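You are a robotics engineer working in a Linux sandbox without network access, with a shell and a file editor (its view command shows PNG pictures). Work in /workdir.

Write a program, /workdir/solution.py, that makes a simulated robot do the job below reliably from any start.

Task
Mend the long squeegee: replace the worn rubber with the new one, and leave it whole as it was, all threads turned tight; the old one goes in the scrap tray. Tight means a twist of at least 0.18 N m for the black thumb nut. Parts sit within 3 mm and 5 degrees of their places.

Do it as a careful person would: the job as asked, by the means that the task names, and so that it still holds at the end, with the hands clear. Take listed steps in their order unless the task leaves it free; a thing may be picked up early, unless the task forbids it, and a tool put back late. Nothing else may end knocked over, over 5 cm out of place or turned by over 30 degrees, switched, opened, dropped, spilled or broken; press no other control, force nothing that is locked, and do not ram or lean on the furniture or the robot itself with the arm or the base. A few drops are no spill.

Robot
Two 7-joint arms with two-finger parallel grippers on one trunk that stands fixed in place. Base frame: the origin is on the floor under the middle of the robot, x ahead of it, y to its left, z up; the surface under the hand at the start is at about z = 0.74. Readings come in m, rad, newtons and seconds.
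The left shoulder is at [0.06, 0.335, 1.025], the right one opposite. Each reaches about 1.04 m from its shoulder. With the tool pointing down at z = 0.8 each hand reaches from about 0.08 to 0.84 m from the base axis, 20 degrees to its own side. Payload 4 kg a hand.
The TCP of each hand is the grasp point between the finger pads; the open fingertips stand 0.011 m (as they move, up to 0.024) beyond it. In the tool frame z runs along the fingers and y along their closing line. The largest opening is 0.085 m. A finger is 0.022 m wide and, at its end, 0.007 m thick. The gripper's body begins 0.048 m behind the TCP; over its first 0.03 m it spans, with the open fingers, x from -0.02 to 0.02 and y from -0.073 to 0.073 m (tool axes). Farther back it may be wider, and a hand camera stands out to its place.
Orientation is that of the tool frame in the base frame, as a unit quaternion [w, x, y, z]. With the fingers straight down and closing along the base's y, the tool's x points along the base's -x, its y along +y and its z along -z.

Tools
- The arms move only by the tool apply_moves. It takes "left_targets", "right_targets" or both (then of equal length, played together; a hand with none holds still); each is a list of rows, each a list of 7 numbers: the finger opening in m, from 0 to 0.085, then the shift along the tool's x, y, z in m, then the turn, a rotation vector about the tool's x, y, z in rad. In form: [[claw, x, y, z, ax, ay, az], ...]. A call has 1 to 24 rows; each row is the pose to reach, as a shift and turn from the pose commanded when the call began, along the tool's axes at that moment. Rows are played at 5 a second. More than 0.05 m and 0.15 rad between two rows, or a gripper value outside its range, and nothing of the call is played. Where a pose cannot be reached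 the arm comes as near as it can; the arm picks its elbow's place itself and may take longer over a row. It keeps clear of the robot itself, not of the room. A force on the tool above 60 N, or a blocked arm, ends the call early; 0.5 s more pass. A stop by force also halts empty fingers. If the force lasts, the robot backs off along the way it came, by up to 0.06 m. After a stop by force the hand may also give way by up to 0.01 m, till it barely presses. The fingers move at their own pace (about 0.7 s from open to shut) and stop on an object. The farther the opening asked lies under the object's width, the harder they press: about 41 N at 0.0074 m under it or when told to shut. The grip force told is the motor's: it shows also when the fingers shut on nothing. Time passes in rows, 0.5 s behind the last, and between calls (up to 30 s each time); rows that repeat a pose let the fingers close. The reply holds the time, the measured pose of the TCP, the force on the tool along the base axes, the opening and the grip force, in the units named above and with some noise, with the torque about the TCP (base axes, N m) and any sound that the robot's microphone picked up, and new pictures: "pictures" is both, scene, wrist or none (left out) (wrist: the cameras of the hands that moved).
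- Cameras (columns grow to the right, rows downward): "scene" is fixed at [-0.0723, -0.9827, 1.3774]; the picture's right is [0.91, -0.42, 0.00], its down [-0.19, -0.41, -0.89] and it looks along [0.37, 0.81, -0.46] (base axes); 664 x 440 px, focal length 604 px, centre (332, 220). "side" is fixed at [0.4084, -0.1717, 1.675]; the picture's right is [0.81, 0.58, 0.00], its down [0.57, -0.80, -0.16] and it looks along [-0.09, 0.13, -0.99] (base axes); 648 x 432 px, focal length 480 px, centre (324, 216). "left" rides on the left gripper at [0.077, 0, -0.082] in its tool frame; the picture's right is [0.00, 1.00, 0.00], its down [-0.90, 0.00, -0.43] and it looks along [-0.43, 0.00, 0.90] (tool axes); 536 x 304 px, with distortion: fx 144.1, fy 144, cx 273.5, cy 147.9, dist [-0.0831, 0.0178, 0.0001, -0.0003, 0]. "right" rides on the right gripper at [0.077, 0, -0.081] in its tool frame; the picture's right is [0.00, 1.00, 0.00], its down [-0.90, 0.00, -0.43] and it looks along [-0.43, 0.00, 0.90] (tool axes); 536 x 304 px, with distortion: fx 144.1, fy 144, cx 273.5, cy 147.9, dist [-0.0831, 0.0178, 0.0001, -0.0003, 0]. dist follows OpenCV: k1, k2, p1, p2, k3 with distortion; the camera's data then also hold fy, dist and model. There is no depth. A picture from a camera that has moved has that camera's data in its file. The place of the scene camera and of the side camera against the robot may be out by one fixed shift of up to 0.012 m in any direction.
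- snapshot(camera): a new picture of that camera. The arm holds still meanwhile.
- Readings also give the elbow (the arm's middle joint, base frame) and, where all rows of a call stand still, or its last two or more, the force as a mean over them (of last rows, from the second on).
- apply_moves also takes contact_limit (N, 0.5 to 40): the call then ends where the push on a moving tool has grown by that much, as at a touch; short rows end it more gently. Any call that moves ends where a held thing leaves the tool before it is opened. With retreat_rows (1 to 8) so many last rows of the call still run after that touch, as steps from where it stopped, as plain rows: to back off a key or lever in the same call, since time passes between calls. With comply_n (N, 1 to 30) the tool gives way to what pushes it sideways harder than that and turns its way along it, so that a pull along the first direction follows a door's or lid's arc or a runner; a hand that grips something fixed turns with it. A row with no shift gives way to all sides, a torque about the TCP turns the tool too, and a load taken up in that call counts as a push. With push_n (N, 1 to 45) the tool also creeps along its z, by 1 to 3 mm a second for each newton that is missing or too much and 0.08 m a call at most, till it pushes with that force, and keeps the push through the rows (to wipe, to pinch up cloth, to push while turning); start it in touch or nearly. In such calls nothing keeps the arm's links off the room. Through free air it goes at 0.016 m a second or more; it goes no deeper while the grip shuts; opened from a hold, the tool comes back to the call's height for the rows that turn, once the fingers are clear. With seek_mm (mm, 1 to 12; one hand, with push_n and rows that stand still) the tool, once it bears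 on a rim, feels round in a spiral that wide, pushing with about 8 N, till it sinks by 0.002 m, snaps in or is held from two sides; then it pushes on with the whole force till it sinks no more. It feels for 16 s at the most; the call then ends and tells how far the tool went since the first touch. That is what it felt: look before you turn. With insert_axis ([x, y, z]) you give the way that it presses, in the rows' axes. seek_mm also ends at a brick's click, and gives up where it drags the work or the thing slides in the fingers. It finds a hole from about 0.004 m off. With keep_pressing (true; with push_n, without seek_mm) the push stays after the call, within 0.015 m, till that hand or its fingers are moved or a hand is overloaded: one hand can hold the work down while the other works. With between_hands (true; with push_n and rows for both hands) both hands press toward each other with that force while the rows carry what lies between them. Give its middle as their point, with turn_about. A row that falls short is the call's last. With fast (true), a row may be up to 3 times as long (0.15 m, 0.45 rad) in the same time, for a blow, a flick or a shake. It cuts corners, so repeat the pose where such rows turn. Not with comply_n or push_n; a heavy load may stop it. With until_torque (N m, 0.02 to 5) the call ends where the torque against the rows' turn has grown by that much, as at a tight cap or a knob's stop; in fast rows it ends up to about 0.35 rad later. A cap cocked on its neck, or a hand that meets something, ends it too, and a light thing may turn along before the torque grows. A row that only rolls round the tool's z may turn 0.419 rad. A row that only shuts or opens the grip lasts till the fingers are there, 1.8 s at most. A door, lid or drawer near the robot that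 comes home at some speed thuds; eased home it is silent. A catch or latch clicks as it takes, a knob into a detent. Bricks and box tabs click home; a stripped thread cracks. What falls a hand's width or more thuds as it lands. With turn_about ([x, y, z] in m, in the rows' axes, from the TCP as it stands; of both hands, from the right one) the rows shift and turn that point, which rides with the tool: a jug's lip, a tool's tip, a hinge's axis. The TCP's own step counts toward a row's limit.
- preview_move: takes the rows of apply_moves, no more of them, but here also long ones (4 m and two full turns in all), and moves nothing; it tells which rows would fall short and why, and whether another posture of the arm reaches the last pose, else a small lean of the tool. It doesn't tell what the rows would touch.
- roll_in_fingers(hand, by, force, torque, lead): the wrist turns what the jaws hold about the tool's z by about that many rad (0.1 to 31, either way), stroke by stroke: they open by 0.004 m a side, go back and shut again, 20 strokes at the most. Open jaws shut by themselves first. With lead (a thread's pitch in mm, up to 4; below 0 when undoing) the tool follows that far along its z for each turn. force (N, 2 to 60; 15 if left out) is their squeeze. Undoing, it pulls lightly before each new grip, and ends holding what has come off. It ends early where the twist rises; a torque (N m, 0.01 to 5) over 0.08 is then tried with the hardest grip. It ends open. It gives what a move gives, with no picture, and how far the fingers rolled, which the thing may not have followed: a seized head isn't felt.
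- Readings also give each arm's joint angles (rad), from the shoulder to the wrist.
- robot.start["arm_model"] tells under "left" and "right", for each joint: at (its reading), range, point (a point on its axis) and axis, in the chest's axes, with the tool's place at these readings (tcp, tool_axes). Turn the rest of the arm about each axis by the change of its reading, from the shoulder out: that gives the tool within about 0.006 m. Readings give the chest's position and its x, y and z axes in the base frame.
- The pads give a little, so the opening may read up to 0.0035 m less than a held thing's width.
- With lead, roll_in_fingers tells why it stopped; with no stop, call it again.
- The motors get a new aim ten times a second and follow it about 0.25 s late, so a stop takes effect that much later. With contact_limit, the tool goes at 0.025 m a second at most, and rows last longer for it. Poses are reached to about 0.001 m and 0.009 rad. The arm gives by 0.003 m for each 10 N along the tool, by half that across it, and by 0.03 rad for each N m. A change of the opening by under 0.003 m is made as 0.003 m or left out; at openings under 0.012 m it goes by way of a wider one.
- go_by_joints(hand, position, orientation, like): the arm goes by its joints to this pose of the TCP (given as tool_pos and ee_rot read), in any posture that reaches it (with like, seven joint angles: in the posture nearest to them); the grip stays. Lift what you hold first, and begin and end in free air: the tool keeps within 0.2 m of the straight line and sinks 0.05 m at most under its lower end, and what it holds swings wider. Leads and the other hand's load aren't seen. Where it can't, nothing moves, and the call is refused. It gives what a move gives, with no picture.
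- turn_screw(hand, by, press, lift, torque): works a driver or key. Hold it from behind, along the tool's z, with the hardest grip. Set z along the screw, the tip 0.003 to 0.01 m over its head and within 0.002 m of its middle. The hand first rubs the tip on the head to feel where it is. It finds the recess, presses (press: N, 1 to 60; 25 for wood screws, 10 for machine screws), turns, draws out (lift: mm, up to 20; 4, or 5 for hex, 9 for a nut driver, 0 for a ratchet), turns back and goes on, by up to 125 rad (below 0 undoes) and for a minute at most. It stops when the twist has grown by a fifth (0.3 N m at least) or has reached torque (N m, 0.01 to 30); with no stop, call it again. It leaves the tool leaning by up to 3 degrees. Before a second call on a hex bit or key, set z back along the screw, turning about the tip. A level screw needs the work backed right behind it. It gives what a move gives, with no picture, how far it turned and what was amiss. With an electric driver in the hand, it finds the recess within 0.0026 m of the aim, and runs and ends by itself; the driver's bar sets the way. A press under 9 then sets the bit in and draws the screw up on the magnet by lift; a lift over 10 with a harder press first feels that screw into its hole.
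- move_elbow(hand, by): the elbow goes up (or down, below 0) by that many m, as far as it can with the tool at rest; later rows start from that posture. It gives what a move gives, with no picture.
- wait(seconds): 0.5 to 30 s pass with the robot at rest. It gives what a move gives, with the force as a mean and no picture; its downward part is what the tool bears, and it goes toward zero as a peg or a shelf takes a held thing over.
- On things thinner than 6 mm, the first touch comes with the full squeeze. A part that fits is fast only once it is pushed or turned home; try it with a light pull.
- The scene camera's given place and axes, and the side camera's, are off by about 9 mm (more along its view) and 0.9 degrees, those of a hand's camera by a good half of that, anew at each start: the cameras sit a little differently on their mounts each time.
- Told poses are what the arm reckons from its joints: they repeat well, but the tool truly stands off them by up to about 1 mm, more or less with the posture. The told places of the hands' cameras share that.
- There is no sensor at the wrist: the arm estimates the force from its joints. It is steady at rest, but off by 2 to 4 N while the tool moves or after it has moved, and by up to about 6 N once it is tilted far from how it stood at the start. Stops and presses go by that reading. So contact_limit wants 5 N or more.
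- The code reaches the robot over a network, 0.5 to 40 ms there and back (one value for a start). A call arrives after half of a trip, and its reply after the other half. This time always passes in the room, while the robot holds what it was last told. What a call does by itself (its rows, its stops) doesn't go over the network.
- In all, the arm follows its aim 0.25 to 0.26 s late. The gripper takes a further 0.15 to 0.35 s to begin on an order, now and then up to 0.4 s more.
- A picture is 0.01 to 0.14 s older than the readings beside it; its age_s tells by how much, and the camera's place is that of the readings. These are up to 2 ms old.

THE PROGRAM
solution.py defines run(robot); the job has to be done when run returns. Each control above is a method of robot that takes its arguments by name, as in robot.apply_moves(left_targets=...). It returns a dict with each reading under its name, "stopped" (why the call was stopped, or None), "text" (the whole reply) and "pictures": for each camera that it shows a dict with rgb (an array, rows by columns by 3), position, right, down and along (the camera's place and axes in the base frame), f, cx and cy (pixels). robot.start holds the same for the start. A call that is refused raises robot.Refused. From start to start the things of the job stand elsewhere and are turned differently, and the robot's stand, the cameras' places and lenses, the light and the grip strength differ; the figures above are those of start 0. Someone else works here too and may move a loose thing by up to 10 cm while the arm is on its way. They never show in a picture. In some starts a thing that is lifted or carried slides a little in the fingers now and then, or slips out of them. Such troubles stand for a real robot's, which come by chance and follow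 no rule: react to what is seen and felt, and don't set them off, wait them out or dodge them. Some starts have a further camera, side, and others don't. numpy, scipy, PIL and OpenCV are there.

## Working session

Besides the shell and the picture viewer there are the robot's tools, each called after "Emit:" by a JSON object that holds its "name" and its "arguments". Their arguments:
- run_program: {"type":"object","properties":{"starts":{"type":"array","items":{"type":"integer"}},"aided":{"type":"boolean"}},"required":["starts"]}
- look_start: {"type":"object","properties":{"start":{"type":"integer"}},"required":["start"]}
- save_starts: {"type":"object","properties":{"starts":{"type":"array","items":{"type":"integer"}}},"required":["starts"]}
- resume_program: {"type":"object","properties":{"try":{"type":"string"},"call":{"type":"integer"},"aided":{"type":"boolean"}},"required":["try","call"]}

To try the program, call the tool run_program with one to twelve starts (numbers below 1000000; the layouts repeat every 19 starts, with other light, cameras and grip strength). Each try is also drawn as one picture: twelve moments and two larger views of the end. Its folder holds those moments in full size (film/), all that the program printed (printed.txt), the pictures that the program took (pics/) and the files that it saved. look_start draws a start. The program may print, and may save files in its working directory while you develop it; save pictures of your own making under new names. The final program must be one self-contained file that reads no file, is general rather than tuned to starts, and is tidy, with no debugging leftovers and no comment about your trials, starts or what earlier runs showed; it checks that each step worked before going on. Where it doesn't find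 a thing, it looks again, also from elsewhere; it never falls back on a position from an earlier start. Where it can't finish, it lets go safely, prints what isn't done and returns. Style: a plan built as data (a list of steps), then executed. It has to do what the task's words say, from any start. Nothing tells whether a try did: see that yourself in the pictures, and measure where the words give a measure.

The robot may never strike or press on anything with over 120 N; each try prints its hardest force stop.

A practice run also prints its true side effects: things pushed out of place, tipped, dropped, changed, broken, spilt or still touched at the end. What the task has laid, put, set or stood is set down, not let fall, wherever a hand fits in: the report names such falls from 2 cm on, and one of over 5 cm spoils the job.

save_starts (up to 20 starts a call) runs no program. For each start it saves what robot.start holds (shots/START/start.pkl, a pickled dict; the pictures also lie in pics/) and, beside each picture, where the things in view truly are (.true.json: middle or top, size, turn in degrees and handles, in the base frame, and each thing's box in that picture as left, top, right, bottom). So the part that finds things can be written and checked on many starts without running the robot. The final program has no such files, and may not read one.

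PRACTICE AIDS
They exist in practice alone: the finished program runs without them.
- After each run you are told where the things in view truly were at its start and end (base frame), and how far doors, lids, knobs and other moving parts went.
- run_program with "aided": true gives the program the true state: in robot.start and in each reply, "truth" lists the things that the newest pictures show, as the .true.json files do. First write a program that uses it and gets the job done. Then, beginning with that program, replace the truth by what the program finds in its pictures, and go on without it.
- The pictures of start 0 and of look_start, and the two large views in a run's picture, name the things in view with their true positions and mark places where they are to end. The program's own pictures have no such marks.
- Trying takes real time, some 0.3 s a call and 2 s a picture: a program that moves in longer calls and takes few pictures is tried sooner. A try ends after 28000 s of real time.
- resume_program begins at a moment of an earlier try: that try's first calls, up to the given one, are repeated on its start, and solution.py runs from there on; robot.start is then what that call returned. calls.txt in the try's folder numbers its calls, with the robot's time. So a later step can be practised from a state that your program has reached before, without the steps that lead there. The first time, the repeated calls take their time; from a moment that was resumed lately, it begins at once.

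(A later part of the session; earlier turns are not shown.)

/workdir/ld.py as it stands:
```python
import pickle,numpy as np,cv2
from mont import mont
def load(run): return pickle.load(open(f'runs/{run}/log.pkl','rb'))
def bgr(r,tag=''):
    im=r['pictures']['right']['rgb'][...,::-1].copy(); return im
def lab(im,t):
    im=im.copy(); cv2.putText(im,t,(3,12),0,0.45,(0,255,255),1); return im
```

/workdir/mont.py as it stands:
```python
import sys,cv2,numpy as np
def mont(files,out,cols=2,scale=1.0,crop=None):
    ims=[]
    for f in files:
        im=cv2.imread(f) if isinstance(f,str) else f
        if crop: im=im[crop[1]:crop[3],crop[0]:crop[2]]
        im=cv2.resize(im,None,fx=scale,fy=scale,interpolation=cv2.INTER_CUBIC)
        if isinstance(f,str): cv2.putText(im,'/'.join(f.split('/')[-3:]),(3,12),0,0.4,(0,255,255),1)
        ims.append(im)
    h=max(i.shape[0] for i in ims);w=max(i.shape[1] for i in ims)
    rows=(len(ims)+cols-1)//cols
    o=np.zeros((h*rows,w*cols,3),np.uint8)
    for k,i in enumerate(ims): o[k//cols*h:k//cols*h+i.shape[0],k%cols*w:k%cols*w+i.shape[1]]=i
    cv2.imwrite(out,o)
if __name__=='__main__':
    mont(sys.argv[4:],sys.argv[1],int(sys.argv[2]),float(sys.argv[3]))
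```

```bash
cd /workdir && cat src/40_job.py
```

```text
# ---------------------------------------------------------------- the job
LEFT_REST = (0.36, 0.52, 1.0)
RIGHT_REST = (0.38, -0.2, 1.1)
FIRST_LOOKOUTS = ((0.45, 0.0, 1.03), (0.42, -0.15, 1.05), (0.42, 0.15, 1.05), (0.32, 0.0, 1.08))
# Lookouts in the squeegee's frame: x, y, z and heading in degrees.
LOOKOUTS = ((-0.06, 0.0, 0.97, 0), (-0.03, 0.13, 0.91, 0), (-0.03, -0.13, 0.91, 0), (0.04, 0.0, 0.88, 0),
            (-0.13, 0.08, 0.92, -90), (-0.13, -0.08, 0.92, -270), (-0.1, 0.0, 0.92, -180))
CALIBRATION_LOOKOUTS = ((0.02, -0.08, 0.85, 0), (0.02, 0.08, 0.85, 0), (0.03, 0.0, 0.83, 0),
                        (0.0, -0.03, 0.825, -90), (-0.03, 0.0, 0.83, -180), (0.0, 0.03, 0.825, -270),
                        (0.0, 0.0, 0.9, -270))
TRAVEL_Z = 0.83                     # of the empty hand
CARRY_Z = STUD_Z + 0.004            # of a carried part's underside
NUT_OPENING = 0.037
NUT_GRIP_Z = grip_height(BAR_Z, NUT_WIDTH) + 0.0005
THREAD_START_Z = STUD_Z - 0.003     # where a nut's underside rests before it is turned
TIGHT = 0.3                         # N m, with room above the 0.18 asked
TRIES = 5
# Where to try next when a hole misses its stud: x and y in mm, turn in degrees.
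STRIP_SEARCH = ((0, 0, 0), (0, 0, 0), (1.3, 0, 0), (-1.3, 0, 0), (0, 1.3, 0), (0, -1.3, 0), (0, 0, 0.7),
                (0, 0, -0.7), (1.3, 1.3, 0), (-1.3, 1.3, 0), (-1.3, -1.3, 0), (1.3, -1.3, 0))
NUT_SEARCH = ((0, 0), (0, 0), (1.3, 0), (-1.3, 0), (0, 1.3), (0, -1.3), (1.5, 1.5), (-1.5, 1.5),
              (-1.5, -1.5), (1.5, -1.5), (2.6, 0), (-2.6, 0), (0, 2.6), (0, -2.6))


class Job:
    def __init__(self, robot):
        self.left, self.hand = Hand(robot, "left"), Hand(robot, "right")
        self.frame = None           # the squeegee's, on the floor under its middle stud
        self.tray = None
        self.strips = {}            # where each free strip was last seen
        self.loose_nuts = []        # the same for the tops of the nuts laid aside
        self.held = None            # the pose in the tool of the top of what is held
        self.held_width = self.held_thickness = None
        self.way_back = None        # the tool's pose at which the held part could be set down

    # ------------------------------------------------------------ the hand, empty or not
    def check_grip(self):
        if self.held is not None and abs(self.hand.width - self.held_width) > 0.004:
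            self.held = None
            raise Lost("it slipped out of the fingers")

    def check_stop(self, free):
        """After a move that should have met nothing."""
        if not free:
            reason = self.hand.reply["stopped"]
            self.hand.set_fingers(self.hand.opening)
            self.check_grip()
            raise Trouble(f"the arm was stopped: {reason}")
        self.check_grip()

    def move(self, goal, **options):
        self.check_stop(self.hand.go(goal, **options))

    def rise(self, z, **options):
        if self.hand.z < z - 0.001:
            self.check_stop(self.hand.go_to_height(z, **options))

    def travel(self, goal):
        """Up, across and down, clear of all that is on the table."""
        level = TRAVEL_Z if self.held is None else self.carry_height()
        self.rise(level)
        self.move(goal.raised(max(0.0, level - goal.place[2])))
        if goal.place[2] < level:
            self.move(goal)

    def carry_height(self):
        return CARRY_Z + self.held.place[2] + self.held_thickness

    def look(self):
        view = self.hand.look()
        self.check_grip()
        return view

    def look_from(self, x, y, z, heading):
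        self.travel(pointing_down(self.frame([x, y, z]), self.frame.yaw + math.radians(heading)))
        return self.look()

    def search(self, name, spot):
        """Look for a thing from one lookout after another."""
        if self.held is None:
            self.rise(TRAVEL_Z)
            self.hand.set_fingers(FULL_OPENING)
        for lookout in LOOKOUTS:
            found = spot(self.look_from(*lookout))
            if found is not None:
                return found
        raise Trouble(f"the {name} is nowhere to be seen")

    def grasp(self, goal, width):
        """Go down round a part and shut; True if something of that width is in the fingers."""
        hand, opening = self.hand, self.hand.opening
        self.check_stop(hand.settle_at(Pose(at_height(goal.place, min(hand.z, goal.place[2] + 0.02)), goal.axes)))
        for _ in range(2):
            if not hand.feel_down(goal, step=0.004, limit=9):
                break
        if hand.z < goal.place[2] + 0.003:
            hand.settle_at(Pose(at_height(goal.place, max(goal.place[2], hand.z - 0.001)), goal.axes))
            hand.set_fingers(0.0)
            if abs(hand.width - width + 0.001) < 0.0035:
                return True
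            hand.set_fingers(opening)
        self.rise(TRAVEL_Z)
        return False

    def hold(self, top, thickness):
        self.held, self.held_thickness = self.hand.tool.inverse() @ top, thickness
        self.held_width = self.hand.width

    def release(self):
        self.held = None
        self.hand.set_fingers(self.held_width + 0.011)
        self.hand.go_to_height(self.hand.z + 0.02, step=0.01)

    def feel_down(self, goal, **options):
        touched = self.hand.feel_down(goal, **options)
        if touched:
            self.hand.set_fingers(self.hand.opening)
        self.check_grip()
        return touched

    def set_down(self, goal):
        """Lower the held part till it bears, which should be at goal; True if so, and it is let go."""
        self.feel_down(goal.raised(0.008), step=0.004, limit=8)
        for _ in range(3):
            self.feel_down(goal.raised(-0.004))
            if self.hand.z < goal.place[2] + 0.004:
                self.release()
                return True
        self.rise(self.carry_height())
        return False

    def let_go(self):
        """Leave nothing in the hand, and the hand clear."""
        hand = self.hand
        try:
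            if self.held is not None and self.way_back is not None:
                self.travel(self.way_back.raised(0.015))
            if self.held is not None:
                self.feel_down(Pose(at_height(hand.aim.place, grip_height(TABLE_Z, hand.width) - 0.003),
                                    hand.aim.axes))
        except Trouble as trouble:
            print("while letting go:", trouble)
        self.held = None
        hand.set_fingers(min(max(hand.width + 0.011, hand.opening), FULL_OPENING))
        hand.go_to_height(max(hand.z, 0.95))

    # ------------------------------------------------------------ getting ready
    def ready_arms(self):
        for hand in (self.left, self.hand):
            hand.go(pointing_down([0.38, hand.tool.place[1], 1.1], 0.0))
        self.left.go(pointing_down(LEFT_REST, 0.0))
        self.hand.take_posture(pointing_down(RIGHT_REST, 0.0), WORK_POSTURE)
        self.hand.set_fingers(FULL_OPENING)

    def find_squeegee(self):
        """Also finds how the hand's camera sits on its mount."""
        for lookout in FIRST_LOOKOUTS:
            self.move(pointing_down(lookout, 0.0))
            self.frame = spot_squeegee(self.look(), lookout, 0.3)
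            if self.frame is None:
                continue
            views = [self.look_from(*lookout) for lookout in CALIBRATION_LOOKOUTS]
            fit = calibrate(views, self.frame)
            if fit is not None:
                self.hand.mount, self.frame = fit
                return
            self.rise(1.0)
        raise Trouble("the squeegee is nowhere to be seen")

    def find_tray(self):
        self.tray = self.search("scrap tray", lambda view: spot_tray(
            view, self.frame([-0.08, 0, 0]), 0.35, None if self.held is None else view.tool @ self.held))

    def find_strip(self, strip):
        middle = self.frame([-0.05, 0, TABLE_Z + strip.thickness])
        self.strips[strip] = self.search(strip.name, lambda view: spot_strip(view, strip, middle, 0.33))

    # ------------------------------------------------------------ the squeegee's place
    def seat(self, strip):
        return self.frame.raised(strip.seat_z + strip.thickness)

    def stud(self, k, z):
        return self.frame([0.0, STUDS[k], z])

    def measure_squeegee(self, top):
        """Correct the frame by the strip that lies uppermost on the studs, or by the bare plate."""
        across = -0.04 if top is None else top.middle
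        for y, z, heading in ((0.0, 0.825, -90), (0.0, 0.825, -270), (0.02, 0.85, -90)):
            view = self.look_from(across, y, z, heading)
            if top is None:
                pose, score = fit_outline(view, PLATE_OUTLINE, self.frame.raised(PLATE_Z), LEVEL)
            else:
                pose, score = fit_outline(view, strip_outline(top, False), self.seat(top), LEVEL)
            if score > 0.75:
                self.frame = Pose(at_height(pose.place, 0.0), spin(pose.yaw))
                return
        raise Trouble(f"the {top.name if top else 'bare plate'} is not to be seen in its place")

    # ------------------------------------------------------------ strips
    def grip_on(self, strip, pose):
        """The tool's pose for holding a strip across its middle."""
        heading = in_reach(pose.yaw + ALONG)
        if not HEADING_LOW <= heading <= HEADING_HIGH:
            heading += math.pi
        middle = pose([strip.middle, 0, -strip.thickness])
        return pointing_down(at_height(middle, grip_height(middle[2], strip.width)), heading)

    def take_strip(self, strip, pose):
        if not self.grasp(self.grip_on(strip, pose), strip.width):
            return False
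        self.hold(pose, strip.thickness)
        return True

    def lift_off(self, strip):
        """Take a strip off the studs."""
        for _ in range(TRIES):
            self.hand.set_fingers(strip.width + 0.013)
            self.measure_squeegee(strip)
            if self.take_strip(strip, self.seat(strip)):
                self.way_back = None
                self.rise(self.carry_height(), step=0.003)
                return
        raise Trouble(f"the {strip.name} could not be gripped")

    def pick_up(self, strip):
        """Take a free strip, wherever it lies by now."""
        for _ in range(2 * TRIES):
            if strip not in self.strips:
                self.find_strip(strip)
            known = self.strips.pop(strip)
            self.rise(TRAVEL_Z)
            self.hand.set_fingers(strip.width + 0.014)
            self.travel(self.grip_on(strip, known).raised(0.04))
            view = self.look()
            pose, score = fit_strip(view, strip, known, LYING)
            if score < 0.75:
                pose = spot_strip(view, strip, known.place, 0.18)
                if pose is not None:
                    self.strips[strip] = pose
                continue
            self.strips[strip] = pose
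            if self.take_strip(strip, pose):
                self.way_back = self.hand.aim
                self.rise(self.carry_height(), step=0.01)
                return
        raise Trouble(f"the {strip.name} could not be picked up")

    def measure_held(self, strip):
        """See how the strip lies in the fingers."""
        view = self.look()
        best, best_score = None, 0.6
        for tilt, slide in itertools.product((0, 0.07, -0.07, 0.15, -0.15), (0, 6, -6, 12, -12, 18, -18, 24, -24)):
            guess = (view.tool @ self.held).nudged([0, slide / 1000, 0, tilt, 0, 0])
            pose, score = fit_strip(view, strip, guess, HELD, width=view.opening)
            if score > best_score:
                best, best_score = pose, score
            if best_score > 0.75:
                break
        if best is not None:
            self.held = view.tool.inverse() @ best
        return view

    def carry_strip(self, strip, first, deliver):
        """Take a strip by first and deliver it, picking it up again wherever it is lost."""
        for _ in range(TRIES):
            try:
                first(strip)
                deliver(strip)
                return
            except Lost as lost:
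                print(f"the {strip.name}: {lost}")
                self.strips.pop(strip, None)
                first = self.pick_up
        raise Trouble(f"the {strip.name} kept slipping")

    def lay_on_handle(self, strip):
        self.measure_held(strip)
        place = self.frame @ Pose([HANDLE_MIDDLE, 0, HANDLE_Z + strip.thickness], np.eye(3))
        goal = place @ self.held.inverse()
        self.move(Pose(at_height(goal.place, self.carry_height()), goal.axes))
        if not self.set_down(goal):
            raise Trouble("something lies on the handle")
        self.strips[strip] = place

    def lay_in_tray(self, strip):
        for _ in range(TRIES):
            tray = self.tray if math.cos(self.tray.yaw - (self.hand.aim @ self.held).yaw) > 0 \
                else self.tray.nudged([0, 0, 0, 0, 0, math.pi])
            place = tray @ Pose([-strip.middle, 0, TRAY_FLOOR + strip.thickness - TRAY_RIM], np.eye(3))
            goal = place @ self.held.inverse()
            self.move(Pose(at_height(goal.place, self.carry_height()), goal.axes))
            seen, score = fit_outline(self.measure_held(strip), TRAY_OUTLINE, tray, LEVEL, TRAY_REACHES)
            if score < 0.55:
                self.find_tray()
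                continue
            self.tray = seen
            place = seen @ tray.inverse() @ place
            goal = place @ self.held.inverse()
            self.move(Pose(at_height(goal.place, self.hand.z), goal.axes))
            if self.set_down(goal):
                self.strips[strip] = place
                return
        raise Trouble("no way into the scrap tray was found")

    def lay_on_studs(self, strip):
        hand = self.hand
        seat = self.seat(strip)
        if strip is BAR and abs(in_reach((seat @ self.held.inverse()).yaw) - ALONG) > 1:
            seat = seat.nudged([0, 0, 0, 0, 0, math.pi])
        clear = STUD_Z + 0.003 - strip.seat_z
        goal = seat @ self.held.inverse()
        self.move(Pose(at_height(goal.place, max(self.carry_height(), goal.place[2] + clear)), goal.axes))
        for x, y, turn in STRIP_SEARCH:
            self.measure_held(strip)
            goal = seat.nudged([x / 1000, y / 1000, 0, 0, 0, math.radians(turn)]) @ self.held.inverse()
            self.check_stop(hand.settle_at(goal.raised(clear)))
            if not self.feel_down(goal.raised(clear - 0.01), step=0.001, limit=8):
                for limit in (8, 12, 16):
                    self.feel_down(goal.raised(-0.002), limit=limit)
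                    if hand.z < goal.place[2] + 0.002:
                        self.release()
                        return
            print(f"the {strip.name} missed the studs at {hand.z - goal.place[2]:.4f}")
            self.rise(goal.place[2] + clear + 0.001, step=0.003)
        raise Trouble(f"the {strip.name} would not go over the studs")

    def take_off_bar(self):
        self.carry_strip(BAR, self.lift_off, self.lay_on_handle)

    def scrap_worn_rubber(self):
        self.carry_strip(WORN, self.lift_off, self.lay_in_tray)

    def fit_new_rubber(self):
        self.measure_squeegee(None)
        self.carry_strip(NEW, self.pick_up, self.lay_on_studs)

    def put_back_bar(self):
        self.measure_squeegee(NEW)
        self.carry_strip(BAR, self.pick_up, self.lay_on_studs)

    # ------------------------------------------------------------ nuts
    def nut_on_stud(self, k, heading):
        """Where the top of the nut that is screwed onto stud k is; the hand ends above it."""
        self.rise(TRAVEL_Z)
        self.hand.set_fingers(NUT_OPENING)
        for turn in (heading, ALONG, 2 * ALONG):
            self.travel(pointing_down(self.stud(k, 0.825), turn))
            top = nut_near(self.look(), self.stud(k, NUT_Z), 0.008)
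            if top is not None:
                self.travel(pointing_down(at_height(top, 0.825), heading))
                return top
        raise Trouble("no nut is to be seen on that stud")

    def regrip(self, place, heading):
        """Open, go back round the nut and shut on it again."""
        hand = self.hand
        hand.set_fingers(NUT_OPENING)
        hand.roll(heading - hand.heading)
        self.check_stop(hand.go(pointing_down(place, heading), rest=1))
        hand.set_fingers(0.0)
        if abs(hand.width - NUT_WIDTH) > 0.004:
            raise Trouble("the nut is not between the fingers")

    def unscrew(self, k):
        hand = self.hand
        top = self.nut_on_stud(k, HEADING_LOW)
        if not self.grasp(pointing_down(at_height(top, NUT_GRIP_Z), HEADING_LOW), NUT_WIDTH):
            raise Trouble("the nut could not be gripped")
        rise = LEAD * STROKE / (2 * math.pi)
        needed = math.ceil((THREAD_START_Z - BAR_Z + 0.0008) / rise)
        for stroke in range(needed + 2 * TRIES):
            if stroke:
                self.regrip(at_height(top, NUT_GRIP_Z + min(stroke, needed - 1) * rise), HEADING_LOW)
            hand.roll(STROKE, rise)
            if stroke + 1 >= needed and self.nut_comes_off(k):
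                return
        raise Trouble("the nut does not come off")

    def nut_comes_off(self, k):
        """Lift the nut a little and see whether the squeegee stays; if it does not, lower it again."""
        hand = self.hand
        before, low = hand.look(), hand.aim
        hand.go(low.raised(0.006), step=0.002)
        x, y = np.meshgrid(np.arange(-0.044, -0.02, 0.001), STUDS[k] + np.arange(-0.045, 0.045, 0.001))
        points = self.frame(np.stack([x, y, np.full_like(x, BAR.seat_z)], -1))
        if came_along(before, hand.look(), points):
            hand.go(low, step=0.002)
            return False
        self.hold(Pose(at_height(hand.tool.place, hand.z - low.place[2] + THREAD_START_Z + NUT_HEIGHT), np.eye(3)),
                  NUT_HEIGHT)
        self.way_back = None
        return True

    def lay_nut_aside(self):
        """Set the nut down on the nearest bare place."""
        hand = self.hand
        try:
            start, shunned = hand.tool.place, list(self.loose_nuts)
            self.rise(self.carry_height() + 0.006)
            self.move(pointing_down(hand.aim.place, self.frame.yaw))
            for lookout in (None,) + LOOKOUTS:
                view = self.look() if lookout is None else self.look_from(*lookout)
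                places = [place for place in spot_bare_places(view, self.frame, 0.036)
                          if all(flat_distance(place, other) > 0.046 for other in shunned)]
                if not places:
                    continue
                place = min(places, key=lambda place: flat_distance(place, start))
                top = Pose(at_height(place, TABLE_Z + NUT_HEIGHT), np.eye(3))
                goal = pointing_down(top.place + self.held.place[2] * UP, self.frame.yaw)
                self.move(Pose(at_height(place, self.carry_height() + 0.006), goal.axes))
                if self.set_down(goal):
                    self.loose_nuts.append(top.place)
                    return
                shunned.append(place)
            raise Trouble("there is no room for the nut")
        except Lost as lost:
            print(f"a nut: {lost}")
            self.loose_nuts.append(self.find_nut())

    def find_nut(self):
        """A loose nut other than those whose places are known."""
        def spot(view):
            for _, top in spot_nuts(view, self.frame([-0.05, 0, TABLE_Z + NUT_HEIGHT]), 0.3):
                on_stud = any(flat_distance(view.lift(top, NUT_Z), self.stud(k, 0)) < 0.008 for k in range(3))
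                known = any(flat_distance(top, other) < 0.012 for other in self.loose_nuts)
                if not on_stud and not known and self.frame.inverse()(top)[0] < 0.12:
                    return top
            return None

        return self.search("nut", spot)

    def pick_up_nut(self):
        hand = self.hand
        known = self.loose_nuts.pop() if self.loose_nuts else None
        for _ in range(2 * TRIES):
            if known is None:
                known = self.find_nut()
            self.rise(TRAVEL_Z)
            hand.set_fingers(NUT_OPENING + 0.003)
            grip_z = grip_height(known[2] - NUT_HEIGHT, NUT_WIDTH)
            self.travel(pointing_down(at_height(known, grip_z + 0.03), HEADING_HIGH))
            known = nut_near(self.look(), known, 0.02)
            if known is not None and self.grasp(pointing_down(at_height(known, grip_z), HEADING_HIGH), NUT_WIDTH):
                view = hand.look()
                top = nut_near(view, at_height(hand.tool.place, known[2]), 0.005)
                self.hold(Pose(known if top is None else top, np.eye(3)), NUT_HEIGHT)
                self.way_back = hand.aim
                return
        raise Trouble("the nut could not be picked up")

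    def set_nut_on_stud(self, k):
        """Lower the held nut over the stud's tip, down to where the thread starts."""
        hand = self.hand
        self.rise(self.carry_height() + 0.006, step=0.01)
        self.move(pointing_down(self.stud(k, hand.aim.place[2]), HEADING_HIGH))
        for x, y in NUT_SEARCH:
            view = self.look()
            top = nut_near(view, view.tool(self.held.place), 0.008)
            if top is not None:
                self.held = view.tool.inverse() @ Pose(top, np.eye(3))
            seated = self.stud(k, THREAD_START_Z + NUT_HEIGHT) + [x / 1000, y / 1000, 0]
            goal = pointing_down(seated - spin(HEADING_HIGH) @ DOWN @ self.held.place, HEADING_HIGH)
            self.check_stop(hand.settle_at(goal.raised(0.006)))
            self.feel_down(goal.raised(-0.002), step=0.001, limit=6)
            print(f"nut {k} rests {hand.z - goal.place[2]:.4f}", np.round(self.held.place * 1000, 1))
            if hand.z < goal.place[2] + 0.0016:
                return
            self.rise(goal.place[2] + 0.007, step=0.003)
        raise Trouble("the nut would not go over its stud")

    def start_nut(self, k):
        self.measure_squeegee(BAR)
        for _ in range(TRIES):
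            try:
                self.pick_up_nut()
                self.set_nut_on_stud(k)
                return
            except Lost as lost:
                print(f"a nut: {lost}")
        raise Trouble("the nut kept slipping")

    def screw_down(self, k):
        """Turn the nut that the hand has set on its stud down to just above the bar."""
        hand = self.hand
        self.held = None
        sink = LEAD * STROKE / (2 * math.pi)
        for stroke in range(int((THREAD_START_Z - BAR_Z - 0.0005) / sink)):
            if stroke:
                self.regrip(self.stud(k, NUT_GRIP_Z + THREAD_START_Z - BAR_Z - stroke * sink), HEADING_HIGH)
            z = hand.z
            if stroke < 2:
                free = hand.roll(-STROKE, push_n=6)
            else:
                free = hand.roll(-STROKE, -sink)
            print(f"stroke {stroke} {free} z {z:.4f} {hand.z:.4f} T {hand.reading('ft_torque')[2]}")
        self.turn_tight(self.stud(k, NUT_GRIP_Z + 0.001), math.radians(30))

    def turn_tight(self, place, step):
        """Turn the gripped nut on by steps till the twist that it bears is enough."""
        hand = self.hand
        last = None
        for _ in range(80):
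            if hand.heading - step < HEADING_LOW:
                self.regrip(place, HEADING_HIGH)
                last = None
            elif hand.opening > 0:
                hand.set_fingers(0.0)
            free = hand.roll(-step, rate=0.1, until_torque=0.25)
            torque = hand.reading("ft_torque")[2]
            print(f"   turn h {math.degrees(hand.heading):.0f} {free} T {torque}")
            if free and last is not None and torque < last + 0.12 and step > 0.2:
                last = torque
                continue
            twist = hand.mean_torque()
            hand.set_fingers(NUT_OPENING)
            last = hand.mean_torque()
            twist -= last
            print(f"   twist {twist:.2f} free {last:.2f}")
            if twist >= TIGHT:
                self.rise(0.825, step=0.01)
                return
            step = math.radians(7 if twist > 0.1 else 30)
        raise Trouble("the nut does not get tight")

    def check_tight(self, k):
        top = self.nut_on_stud(k, ALONG)
        place = at_height(top, NUT_GRIP_Z)
        if not self.grasp(pointing_down(place, ALONG), NUT_WIDTH):
            raise Trouble("the nut could not be gripped")
        self.turn_tight(place, math.radians(4))

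    # ------------------------------------------------------------ the end
    def check_work(self):
        self.hand.set_fingers(FULL_OPENING)
        self.measure_squeegee(NEW)
        self.find_tray()
        self.find_strip(WORN)
        corners = [[x, y, 0] for x in (WORN.front, WORN.back) for y in (-HALF_LENGTH, HALF_LENGTH)]
        corners = self.tray.inverse()(self.strips[WORN](corners))
        if np.any(np.abs(corners[:, :2]) > [TRAY_WIDTH / 2, TRAY_LENGTH / 2]):
            raise Trouble("the worn rubber is not inside the scrap tray")

    def stand_clear(self):
        self.travel(pointing_down(RIGHT_REST, 0.0))


def make_plan():
    """The steps, as (what it does, method of Job, its arguments)."""
    plan = [("get the arms ready", Job.ready_arms, ()),
            ("find the squeegee", Job.find_squeegee, ()),
            ("find the new rubber", Job.find_strip, (NEW,)),
            ("find the scrap tray", Job.find_tray, ())]
    for k in (0, 1, 2):
        plan += [(f"unscrew nut {k + 1}", Job.unscrew, (k,)),
                 (f"lay nut {k + 1} aside", Job.lay_nut_aside, ())]
    plan += [("take off the clamp bar", Job.take_off_bar, ()),
             ("put the worn rubber in the scrap tray", Job.scrap_worn_rubber, ()),
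             ("fit the new rubber", Job.fit_new_rubber, ()),
             ("put back the clamp bar", Job.put_back_bar, ())]
    for k in (2, 1, 0):
        plan += [(f"set nut {k + 1} on its stud", Job.start_nut, (k,)),
                 (f"screw nut {k + 1} tight", Job.screw_down, (k,))]
    plan += [(f"check that nut {k + 1} is still tight", Job.check_tight, (k,)) for k in (2, 1, 0)]
    plan += [("look the work over", Job.check_work, ()),
             ("take the hand clear", Job.stand_clear, ())]
    return plan


def run(robot):
    job, plan = Job(robot), make_plan()
    for index, (what, method, arguments) in enumerate(plan):
        try:
            method(job, *arguments)
        except (Trouble, robot.Refused) as trouble:
            print(f"Could not {what}: {trouble}.")
            print("Not done:", "; ".join(step[0] for step in plan[index:]))
            job.let_go()
            return
        print("done:", what)
```

```bash
cd /workdir && cat src/20_vision.py
```

```text
# ---------------------------------------------------------------- seeing
class View:
    """A picture of the hand camera.  mount corrects the camera's told place and axes."""

    def __init__(self, picture, tool, opening, mount):
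        self.rgb = np.asarray(picture["rgb"], np.float32)
        axes = np.column_stack([picture[k] for k in ("right", "down", "along")])
        self.told = Pose(picture["position"], Rotation.from_matrix(axes).as_matrix())
        self.focal = np.array([picture["f"], picture.get("fy", picture["f"])])
        self.centre = np.array([picture["cx"], picture["cy"]])
        self.dist = np.asarray(picture.get("dist", np.zeros(5)), float)
        self.tool = tool
        self.opening = opening
        self.camera = self.told.nudged(mount)

    def project(self, points):
        local = self.camera.inverse()(points)
        flat = np.clip(local[..., :2] / np.maximum(local[..., 2:], 1e-3), -2.6, 2.6)
        x, y = flat[..., 0], flat[..., 1]
        k1, k2, p1, p2, k3 = self.dist
        r2 = x * x + y * y
        radial = 1 + r2 * (k1 + r2 * (k2 + r2 * k3))
        bent = np.stack([x * radial + 2 * p1 * x * y + p2 * (r2 + 2 * x * x),
                         y * radial + p1 * (r2 + 2 * y * y) + 2 * p2 * x * y], -1)
        return bent * self.focal + self.centre

    def colours(self, points):
        """The picture's colours at a grid of points in the room."""
        pixels = self.project(points).astype(np.float32)
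        return cv2.remap(self.rgb, pixels[..., 0], pixels[..., 1], cv2.INTER_CUBIC,
                         borderMode=cv2.BORDER_REPLICATE)

    def shows(self, points):
        """Which points lie in the picture and not behind the gripper."""
        pixels = self.project(points)
        seen = np.all((pixels > 2) & (pixels < np.array(self.rgb.shape[1::-1]) - 3), -1)
        to_tool = self.tool.inverse()
        eye = to_tool(self.camera.place)
        rays = to_tool(points) - eye
        rays = np.where(np.abs(rays) < 1e-9, 1e-9, rays)
        gap = self.opening / 2
        boxes = [((-0.02, -0.045, -0.15), (0.025, 0.045, -0.056))]
        for side in (-1, 1):
            boxes += [((-0.012, side * gap, -0.02), (0.012, side * (gap + 0.009), 0.022)),
                      ((-0.012, side * (gap + 0.001), -0.06), (0.014, side * (gap + 0.016), -0.012)),
                      ((-0.02, side * (gap + 0.008), -0.09), (0.02, side * (gap + 0.03), -0.028))]
        for corner, opposite in boxes:
            a, b = (np.array(corner) - eye) / rays, (np.array(opposite) - eye) / rays
            enters, leaves = np.minimum(a, b).max(-1), np.maximum(a, b).min(-1)
            seen &= ~((enters < leaves) & (enters < 1) & (leaves > 0))
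        return seen

    def plan(self, middle, half, step):
        """The picture laid on a level square: its colours, its points and which of them show."""
        grid = np.arange(-int(half / step), int(half / step) + 1) * step
        x, y = np.meshgrid(grid + middle[0], grid + middle[1], indexing="ij")
        points = np.stack([x, y, np.full_like(x, middle[2])], -1)
        return self.colours(points), points, self.shows(points)

    def lift(self, point, z):
        """The point at height z that lies on the same ray."""
        eye = self.camera.place
        return eye + (point - eye) * (z - eye[2]) / (point[..., 2:] - eye[2])


def ring_mean(image, inner, outer, step):
    grid = np.arange(-int(outer / step), int(outer / step) + 1) * step
    radius = np.hypot(*np.meshgrid(grid, grid))
    kernel = ((radius >= inner) & (radius <= outer)).astype(np.float32)
    return cv2.filter2D(image, -1, kernel / kernel.sum(), borderType=cv2.BORDER_REPLICATE)


def peaks(score, points, least, spacing, most):
    """The highest local maxima of a score, as (score, point); spacing is in cells."""
    tops = (score >= cv2.dilate(score, np.ones((spacing, spacing), np.uint8))) & (score > least)
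    order = np.argsort(-score[tops])[:most]
    return list(zip(score[tops][order], points[tops][order]))


def spot_nuts(view, middle, half):
    """Brass rings in black discs near a point."""
    step = 0.001
    rgb, points, seen = view.plan(middle, half + 0.012, step)
    yellow = (rgb[..., 0] + rgb[..., 1]) / 2 - rgb[..., 2]
    light = rgb.mean(-1)
    disc_light = ring_mean(light, 0.0075, 0.0105, step)
    disc_yellow = ring_mean(yellow, 0.0075, 0.0105, step)
    spread = sum(np.sqrt(np.maximum(ring_mean(c * c, 0.0075, 0.0105, step) - m * m, 0))
                 for c, m in ((light, disc_light), (yellow, disc_yellow)))
    score = ((ring_mean(yellow, 0.002, RING_RADIUS, step) - disc_yellow)
             / (0.5 * disc_light + np.abs(disc_yellow) + 1.5 * spread + 8))
    inside = np.abs(points - middle).max(-1) <= half
    return peaks(np.where(seen & inside, score, 0).astype(np.float32), points, 0.16, 15, 12)


def edge_offsets(view, points, normals, reach, sign=0):
    """How far along its normal the picture has an edge from each point, and how clear it is.
    sign says whether it gets lighter (1) or darker (-1) that way; 0 takes any change of colour."""
    steps = np.linspace(-reach, reach, 41)
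    line = points[:, None] + steps[:, None] * normals[:, None]
    colours = cv2.GaussianBlur(view.colours(line), (5, 1), 0)
    pixel_step = np.linalg.norm(view.project(line[:, 21]) - view.project(line[:, 20]), axis=-1)
    slope = np.gradient(colours, axis=1) / np.maximum(pixel_step, 1e-6)[:, None, None]
    if sign:
        strength = sign * slope[..., :2].mean(-1)
    else:
        tint = slope - slope.mean(-1, keepdims=True)
        strength = np.sqrt(slope.mean(-1) ** 2 + 2 * (tint ** 2).sum(-1))
    best = np.argmax(strength * np.exp(-0.5 * (steps / reach) ** 2), 1)
    rows = np.arange(len(points))
    for _ in range(3):
        best = np.clip(best, 1, 39)
        best = best + np.argmax(strength[rows[:, None], best[:, None] + [-1, 0, 1]], 1) - 1
    found = (best > 0) & (best < 40)
    best = np.clip(best, 1, 39)
    before, top, after = (strength[rows, best + k] for k in (-1, 0, 1))
    part = np.clip(0.5 * (before - after) / np.minimum(before - 2 * top + after, -1e-6), -1, 1)
    found &= view.shows(line[rows, best] + 0.001 * normals)
    found &= view.shows(line[rows, best] - 0.001 * normals)
    clearness = np.clip((top - 2.5) / 5, 0, 1) * found
    return steps[best] + part * (steps[1] - steps[0]), clearness


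def circle(count):
    angles = np.arange(count) * 2 * math.pi / count
    return np.column_stack([np.cos(angles), np.sin(angles), np.zeros(count)])


def centre_ring(view, point):
    """The middle of the brass ring near a point, at that point's height; None if unclear."""
    normals = circle(32)
    design = np.column_stack([normals[:, :2], np.ones(32)])
    point, radius = np.array(point, float), RING_RADIUS
    for reach in (0.003, 0.002, 0.002):
        offsets, weight = edge_offsets(view, point + radius * normals, normals, reach, -1)
        weight = np.sqrt(weight)
        if (weight > 0).sum() < 22:
            return None
        trust = weight
        for _ in range(4):
            fit = np.linalg.lstsq(design * trust[:, None], offsets * trust, rcond=None)[0]
            misses = offsets - design @ fit
            trust = weight / (1 + (misses / 0.0004) ** 2)
        point[:2] += fit[:2]
        radius += fit[2]
    if abs(radius - RING_RADIUS) > 0.0014 or np.median(np.abs(misses[weight > 0])) > 0.0004:
        return None
    return point


def nut_near(view, point, half):
    """The middle of the top of the nut nearest to a point at that height, or None."""
    for _, spot in sorted(spot_nuts(view, point, half), key=lambda entry: flat_distance(entry[1], point)):
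        middle = centre_ring(view, spot)
        if middle is not None:
            return middle
    return None


def in_line(spots, slack):
    """Triples of spots spaced like the studs, the best first, as (middle, direction, spacing)."""
    found = []
    for (score_a, a), (score_b, b) in itertools.combinations(spots, 2):
        spacing = np.linalg.norm(b - a) / 2
        if abs(spacing / STUDS[2] - 1) > slack:
            continue
        for score, middle in spots:
            miss = np.linalg.norm(middle - (a + b) / 2)
            if miss < 0.005:
                found.append((min(score_a, score_b, score) * (1 - miss / 0.01),
                              (a + b + middle) / 3, (b - a) / (2 * spacing), spacing))
    return [entry[1:] for entry in sorted(found, key=lambda entry: -entry[0])]


def colour_shares(rgb):
    """Masks for the colours of the job's things."""
    r, g, b = (rgb[..., k] + 2.0 for k in range(3))
    return {"green": (g > 1.22 * r) & (g > 1.15 * b),
            "red": (r > 1.35 * g) & (r - g > 2.5 * (g - b)),
            "orange": (r > 1.2 * g) & (r > 1.7 * b) & (r - g < 2.5 * (g - b)),
            "grey": (r < 1.2 * g) & (g < 1.2 * r) & (r < 1.7 * b) & (b < 1.15 * r)}


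def share(view, pose, across, colour):
    """How much of a band along a strip's frame has that colour."""
    x, y = np.meshgrid(np.linspace(*across, 5), np.linspace(-0.09, 0.09, 30))
    points = pose(np.stack([x, y, np.zeros_like(x)], -1))
    seen = view.shows(points)
    return colour_shares(view.colours(points))[colour][seen].mean() if seen.any() else 0.0


def spot_squeegee(view, middle, half):
    """The frame of the whole squeegee, from its nuts and the worn rubber in front of them."""
    for place, along, _ in in_line(spot_nuts(view, at_height(middle, NUT_Z), half), 0.1):
        for way in (along, -along):
            axes = spin(math.atan2(-way[0], way[1]))
            rubber = Pose(at_height(place, BAR.seat_z), axes)
            handle = Pose(at_height(place, HANDLE_Z), axes)
            if (share(view, rubber, (-0.029, -0.019), "orange") > 0.5
                    and share(view, rubber, (0.02, 0.03), "orange") < 0.4
                    and share(view, handle, (0.05, 0.066), "green") < 0.2):
                return Pose(at_height(place, 0.0), axes)
    return None


def calibrate(views, frame):
    """The correction of the camera's mount and the squeegee's frame, from pictures of the three
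    nuts taken at several headings; None if they don't agree."""
    def nuts(values):
        return Pose([values[6], values[7], values[9]], spin(values[8]))([[0, y, 0] for y in STUDS])

    def misses(values):
        for view in views:
            view.camera = view.told.nudged(values[:6])
        places = nuts(values)
        return np.concatenate([view.project(places[k]) - pixel for view, k, pixel in sightings])

    def costs(values):
        return np.concatenate([misses(values) / 0.4, values[:3] / 0.008, values[3:6] / 0.012,
                               [(values[9] - NUT_Z) / 0.0003]])

    values = np.array([0.0] * 6 + [*frame.place[:2], frame.yaw, NUT_Z])
    for half in (0.022, 0.005):
        sightings = []
        for view, (k, nut) in itertools.product(views, enumerate(nuts(values))):
            for _, spot in spot_nuts(view, nut, half)[:1]:
                middle = centre_ring(view, spot)
                if middle is not None:
                    sightings.append((view, k, view.project(middle)))
        if len(sightings) < 1.7 * len(views):
            return None
        values = least_squares(costs, values, loss="soft_l1", x_scale=0.001).x
    if np.median(np.abs(misses(values))) > 0.6:
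        return None
    return values[:6], Pose([values[6], values[7], 0.0], spin(values[8]))


class Outline:
    """Points on a part's edges in its own frame, with their outward normals."""
    SIDE, END, HOLE = range(3)

    def __init__(self, front, back, half_length, sides=(-1, 1), holes=False):
        entries = []
        for way in (-1, 1):
            x = front if way < 0 else back
            if way in sides:
                entries += [((x, y, 0), (way, 0, 0), self.SIDE)
                            for y in np.arange(0.003 - half_length, half_length - 0.002, 0.002)]
            entries += [((x, way * half_length, 0), (0, way, 0), self.END)
                        for x in np.arange(front + 0.002, back - 0.0015, 0.001)]
        for y in STUDS if holes else ():
            entries += [(HOLE_RADIUS * way + [0, y, 0], way, self.HOLE) for way in circle(24)]
        self.points, self.normals, self.kinds = (np.array(column) for column in zip(*entries))


def strip_outline(strip, holes, width=None):
    """The outline of a strip, also as the fingers squash it to a width."""
    outline = Outline(strip.front, strip.back, HALF_LENGTH, holes=holes)
    if width is not None:
        outline.points[:, 0] += (outline.points[:, 0] - strip.middle) * (width / strip.width - 1)
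    return outline


PLATE_OUTLINE = Outline(PLATE_FRONT, PLATE_BACK, HALF_LENGTH, sides=(-1,))
TRAY_OUTLINE = Outline(-TRAY_WIDTH / 2, TRAY_WIDTH / 2, TRAY_LENGTH / 2)

LEVEL = (0.02, 0.02, 1e-5, 1e-4, 1e-4, 0.2)     # how free a fit is: three shifts, three turns
LYING = (0.02, 0.02, 0.003, 0.01, 0.03, 0.2)
HELD = (0.02, 0.02, 0.001, 0.01, 0.003, 0.2)
TRAY_REACHES = (0.006, 0.004, 0.003)


def fit_outline(view, outline, guess, freedom, reaches=(0.004, 0.0025, 0.0016)):
    """The pose that lays an outline on the picture's edges, and how well it agrees (0 to 1)."""
    step = np.zeros(6)
    holes = outline.kinds == Outline.HOLE
    coarseness = max(1.0, np.linalg.norm(guess.place - view.camera.place) / 0.16)
    for reach in np.multiply(reaches, coarseness):
        pose = guess.nudged(step)
        points, normals = pose(outline.points), outline.normals @ pose.axes.T
        offsets, weight = edge_offsets(view, points, normals, reach)
        if holes.any():
            offsets[holes], weight[holes] = edge_offsets(view, points[holes], normals[holes],
                                                         min(reach, 0.0025), 1)
        targets = view.project(points + offsets[:, None] * normals)
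        along = view.project(points + 0.001 * np.cross(pose.axes[:, 2], normals)) - view.project(points)
        across = along[:, ::-1] * [1, -1] / np.maximum(np.linalg.norm(along, axis=1), 1e-9)[:, None]

        slack = 250 * reach / coarseness

        def misses(values):
            return ((view.project(guess.nudged(values)(outline.points)) - targets) * across).sum(1)

        def costs(values):
            scaled = misses(values) / slack
            tamed = np.sign(scaled) * np.sqrt(weight * np.log1p(scaled ** 2)) * slack
            return np.concatenate([tamed, values / freedom])

        step = least_squares(costs, step, x_scale=np.minimum(freedom, 0.003), max_nfev=15).x
    pose = guess.nudged(step)
    visible = view.shows(pose(outline.points))
    agrees = (np.abs(misses(step)) < 0.6) & (weight > 0.1) & visible
    kinds = [outline.kinds == kind for kind in np.unique(outline.kinds)]
    return pose, np.mean([agrees[kind].sum() / max(visible[kind].sum(), 0.45 * kind.sum())
                          for kind in kinds])


def spot_holes(view, middle, half):
    """Small dark spots on an even ground."""
    step = 0.001
    rgb, points, seen = view.plan(middle, half, step)
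    light = np.log(np.maximum(rgb.max(-1), 0) + 8)
    ground = ring_mean(light, 0.0055, 0.0085, step)
    spread = np.sqrt(np.maximum(ring_mean(light * light, 0.0055, 0.0085, step) - ground ** 2, 0))
    score = ground - ring_mean(light, 0.0, 0.0026, step) - 0.7 * spread
    return peaks(np.where(seen, score, 0).astype(np.float32), points, 0.06, 11, 60)


def fit_strip(view, strip, guess, freedom, holes=True, width=None):
    """A strip's pose near a guess, and how well edges and colour bear it out (0 to 1)."""
    pose, agreement = fit_outline(view, strip_outline(strip, holes, width), guess, freedom)
    return pose, agreement * share(view, pose, (strip.front + 0.004, strip.back - 0.004), strip.colour)


def spot_strip(view, strip, middle, half):
    """The pose of a free strip near a point, from its holes, colour and edges; None if not there."""
    best, best_score = None, 0.72
    eye = view.camera.place
    for place, along, spacing in in_line(spot_holes(view, middle, half), 0.2)[:15]:
        levels = (middle[2], eye[2] + (middle[2] - eye[2]) * STUDS[2] / spacing)
        for z, way in itertools.product(levels, (along, -along)):
            guess = Pose(view.lift(place, z), spin(math.atan2(-way[0], way[1])))
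            if z > TABLE_Z and share(view, guess, (strip.front + 0.004, strip.back - 0.004), strip.colour) > 0.8:
                pose, score = fit_strip(view, strip, guess, LYING)
                if score > best_score:
                    best, best_score = pose, score
        if best_score > 0.85:
            break
    return best


def spot_tray(view, middle, half, hidden=None):
    """The scrap tray's frame, with y along it, or None.  hidden is a strip's pose in front of it."""
    step = 0.003
    rgb, points, seen = view.plan(at_height(middle, TRAY_RIM), half, step)
    if hidden is not None:
        local = hidden.inverse()(view.lift(points, hidden.place[2]))
        seen &= (np.abs(local[..., 0] - WORN.middle) > 0.028) | (np.abs(local[..., 1]) > 0.105)
    colours = colour_shares(rgb)
    red = (colours["red"] & seen).astype(np.float32)
    other = (seen & ~colours["red"] & ~colours["orange"]).astype(np.float32)
    x, y = np.meshgrid(*[np.arange(-48, 49) * step] * 2, indexing="ij")
    best = (0.2, None)
    for yaw in np.radians(np.arange(-90, 90, 3)):
        across = np.abs(x * math.cos(yaw) + y * math.sin(yaw)) - TRAY_WIDTH / 2
        along = np.abs(y * math.cos(yaw) - x * math.sin(yaw)) - TRAY_LENGTH / 2
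        beyond = np.maximum(across, along)
        inside = (beyond < 0).astype(np.float32)
        around = ((beyond >= 0) & (beyond < 0.012)).astype(np.float32)
        score = (cv2.filter2D(red - other, -1, inside, borderType=cv2.BORDER_CONSTANT)
                 - cv2.filter2D(red, -1, around, borderType=cv2.BORDER_CONSTANT)) / inside.sum()
        if score.max() > best[0]:
            best = (score.max(), Pose(points.reshape(-1, 3)[score.argmax()], spin(yaw)))
    if best[1] is None:
        return None
    pose, agreement = fit_outline(view, TRAY_OUTLINE, best[1], LEVEL, TRAY_REACHES)
    return pose if agreement > 0.3 else None


def spot_bare_places(view, frame, room):
    """Points on the bare mat beside the squeegee that have so much room all round."""
    step = 0.003
    rgb, points, seen = view.plan(at_height(frame.place, TABLE_Z), 0.27, step)
    rgb = np.log(cv2.GaussianBlur(np.maximum(rgb, 0), (3, 3), 0) + 8)
    light = rgb.mean(-1)
    tint = rgb - light[..., None]
    x, y, _ = np.moveaxis(frame.inverse()(points), -1, 0)
    beside = seen & (x < 0.04) & ((x < -0.042) | (np.abs(y) > 0.125))
    sample = beside & (x > -0.075) & (np.abs(y) < 0.17)
    if not sample.any():
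        return np.zeros((0, 3))
    shade = light - np.median(light[sample])
    bare = (beside & (np.linalg.norm(tint - np.median(tint[sample], 0), axis=-1) < 0.11)
            & (shade > -0.7) & (shade < 0.5))
    bare = cv2.medianBlur(np.pad(bare, 2).astype(np.uint8), 3)
    return points[cv2.distanceTransform(bare, cv2.DIST_L2, 5)[2:-2, 2:-2] * step > room]


def came_along(before, after, points):
    """Whether what lay at a grid of points has moved with the hand rather than stayed."""
    seen = cv2.erode((before.shows(points) & after.shows(points)).astype(np.float32), np.ones((7, 7)))[..., None]
    pixels = before.project(points).astype(np.float32)

    def change(colours):
        difference = (colours - before.colours(points)) * seen
        shading = cv2.blur(difference, (13, 13)) / np.maximum(cv2.blur(seen, (13, 13))[..., None], 0.01)
        return (((difference - shading) * seen) ** 2).sum()

    return change(cv2.remap(after.rgb, pixels[..., 0], pixels[..., 1], cv2.INTER_CUBIC)) < change(after.colours(points))
```

```bash
cd /workdir && cat src/90_debug.py && cat lg.py && ls runs
```

```text
# ---------------------------------------------------------------- debug (not in the final file)
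import pickle as _pickle, builtins as _b, traceback as _tb
_real_run = run
_LOG = []
_CLOCK = [0, 0]


def print(*a, **k):
    _b.print(f"[{_CLOCK[0]} {_CLOCK[1]:.0f}s]", *a, **k)
    _LOG.append(("print", " ".join(map(str, a)), None, _CLOCK[0]))


class _Spy:
    def __init__(self, robot):
        self._r, self.start, self.Refused = robot, robot.start, robot.Refused

    def __getattr__(self, name):
        def call(**kw):
            import sys
            r = getattr(self._r, name)(**kw)
            _CLOCK[0] += 1
            _CLOCK[1] = r.get("clock", _CLOCK[1])
            f, names = sys._getframe(1), []
            while f and f.f_code.co_name != "run":
                names.append(f.f_code.co_name); f = f.f_back
            keep = {k: v for k, v in r.items() if k not in ("text", "pictures")}
            keep["stack"] = names
            keep["pictures"] = {c: {**p, "rgb": cv2.imencode(".png", np.asarray(p["rgb"]))[1].tobytes()} for c, p in (r.get("pictures") or {}).items()}
            _LOG.append((name, kw, keep, _CLOCK[0]))
            extra = [k for k in r if not k.startswith(("left_", "right_", "clock", "chest", "right joints", "left joints", "stopped", "text", "pictures", "truth"))]
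            if (r.get("stopped") and not ("contact_limit" in kw or "until_torque" in kw)) or extra:
                print("   !", name, names[2:5], r.get("stopped"), [(k, r[k]) for k in extra])
            return r
        return call


def run(robot):
    try:
        _real_run(_Spy(robot))
    except Exception:
        _b.print(_tb.format_exc())
    finally:
        _pickle.dump(_LOG, open("log.pkl", "wb"))
        _b.print("." * 1900)
        _b.print([e[1][:150] for e in _LOG if e[0] == "print" and not e[1].startswith("Not done")][-1:])
import pickle,numpy as np,cv2,math,glob,time
from mont import mont
from ld import lab
exec(''.join(open(f'/workdir/src/{n}.py').read() for n in ('10_head','20_vision','30_hand','40_job')))
np.set_printoptions(precision=4,suppress=True,linewidth=200)
def load(run): return pickle.load(open(f'/workdir/runs/{run}/log.pkl','rb'))
def tool(r): return Pose(r['right_tool_pos'],Rotation.from_quat(np.roll(r['right_ee_rot'],-1)).as_matrix())
def rgb(r,c='right'): return cv2.imdecode(np.frombuffer(r['pictures'][c]['rgb'],np.uint8),1)
def mk(r,mount=np.zeros(6)): return View({**r['pictures']['right'],'rgb':rgb(r)},tool(r),r['right_width'],mount)
def pics(L,name=None): return [(n,r) for k,kw,r,n in L if r and r['pictures'] and (name is None or name in r['stack'])]
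def call(L,n): return [r for k,kw,r,m in L if r and m==n][0]
def cal(L):
    p=pics(L,'find_squeegee'); v=mk(p[-8][1]); f=spot_squeegee(v,v.tool.place,0.3)
    return calibrate([mk(r) for n,r in p[-7:]],f)
def P(p,c=(0,0)):
    if p is None: return 'None'
    e=Rotation.from_matrix(p.axes).as_euler('zxy',degrees=True)
    return '(%.1f %.1f z%.1f yaw%.2f tx%.1f ty%.1f)'%((p.place[0]-c[0])*1e3,(p.place[1]-c[1])*1e3,p.place[2]*1e3,*e)
def show(L,ns,cols=3,scale=1.0,crop=None,out='v/a.png'):
    ims=[]
    for n in ns:
        r=call(L,n); im=rgb(r)[...,::-1]
        if crop: im=im[crop[1]:crop[3],crop[0]:crop[2]]
        im=cv2.resize(im,None,fx=scale,fy=scale,interpolation=cv2.INTER_CUBIC)
        ims.append(lab(im,f"{n} {[s for s in r['stack'] if s not in ('play','look')][:2]}"))
    mont(ims,out,cols)
def trace(L,a,b):
    for k,kw,r,n in L:
        if a<=n<=b:
            if k=='print': print('      #',kw[:200]); continue
            t=tool(r); st=[s for s in r['stack'] if s not in('play','go','go_to_height')][:2]
            print(n,round(r['clock']),'/'.join(st),np.round(t.place*1e3,1),'h%.1f'%math.degrees(in_reach(t.yaw)),'F',r['right_force'],'T',r['right_ft_torque'][2],'w',r['right_width'],'PIC' if r['pictures'] else '',(r['stopped'] or '')[:60])
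002_start0
003_start0
004_start0
005_start0
005_start8
006_start0
007_start0
007_start14
007_start16
007_start2
007_start5
007_start9
008_start0
009_start16
009_start2
009_start3
010_start0
010_start14
010_start5
```

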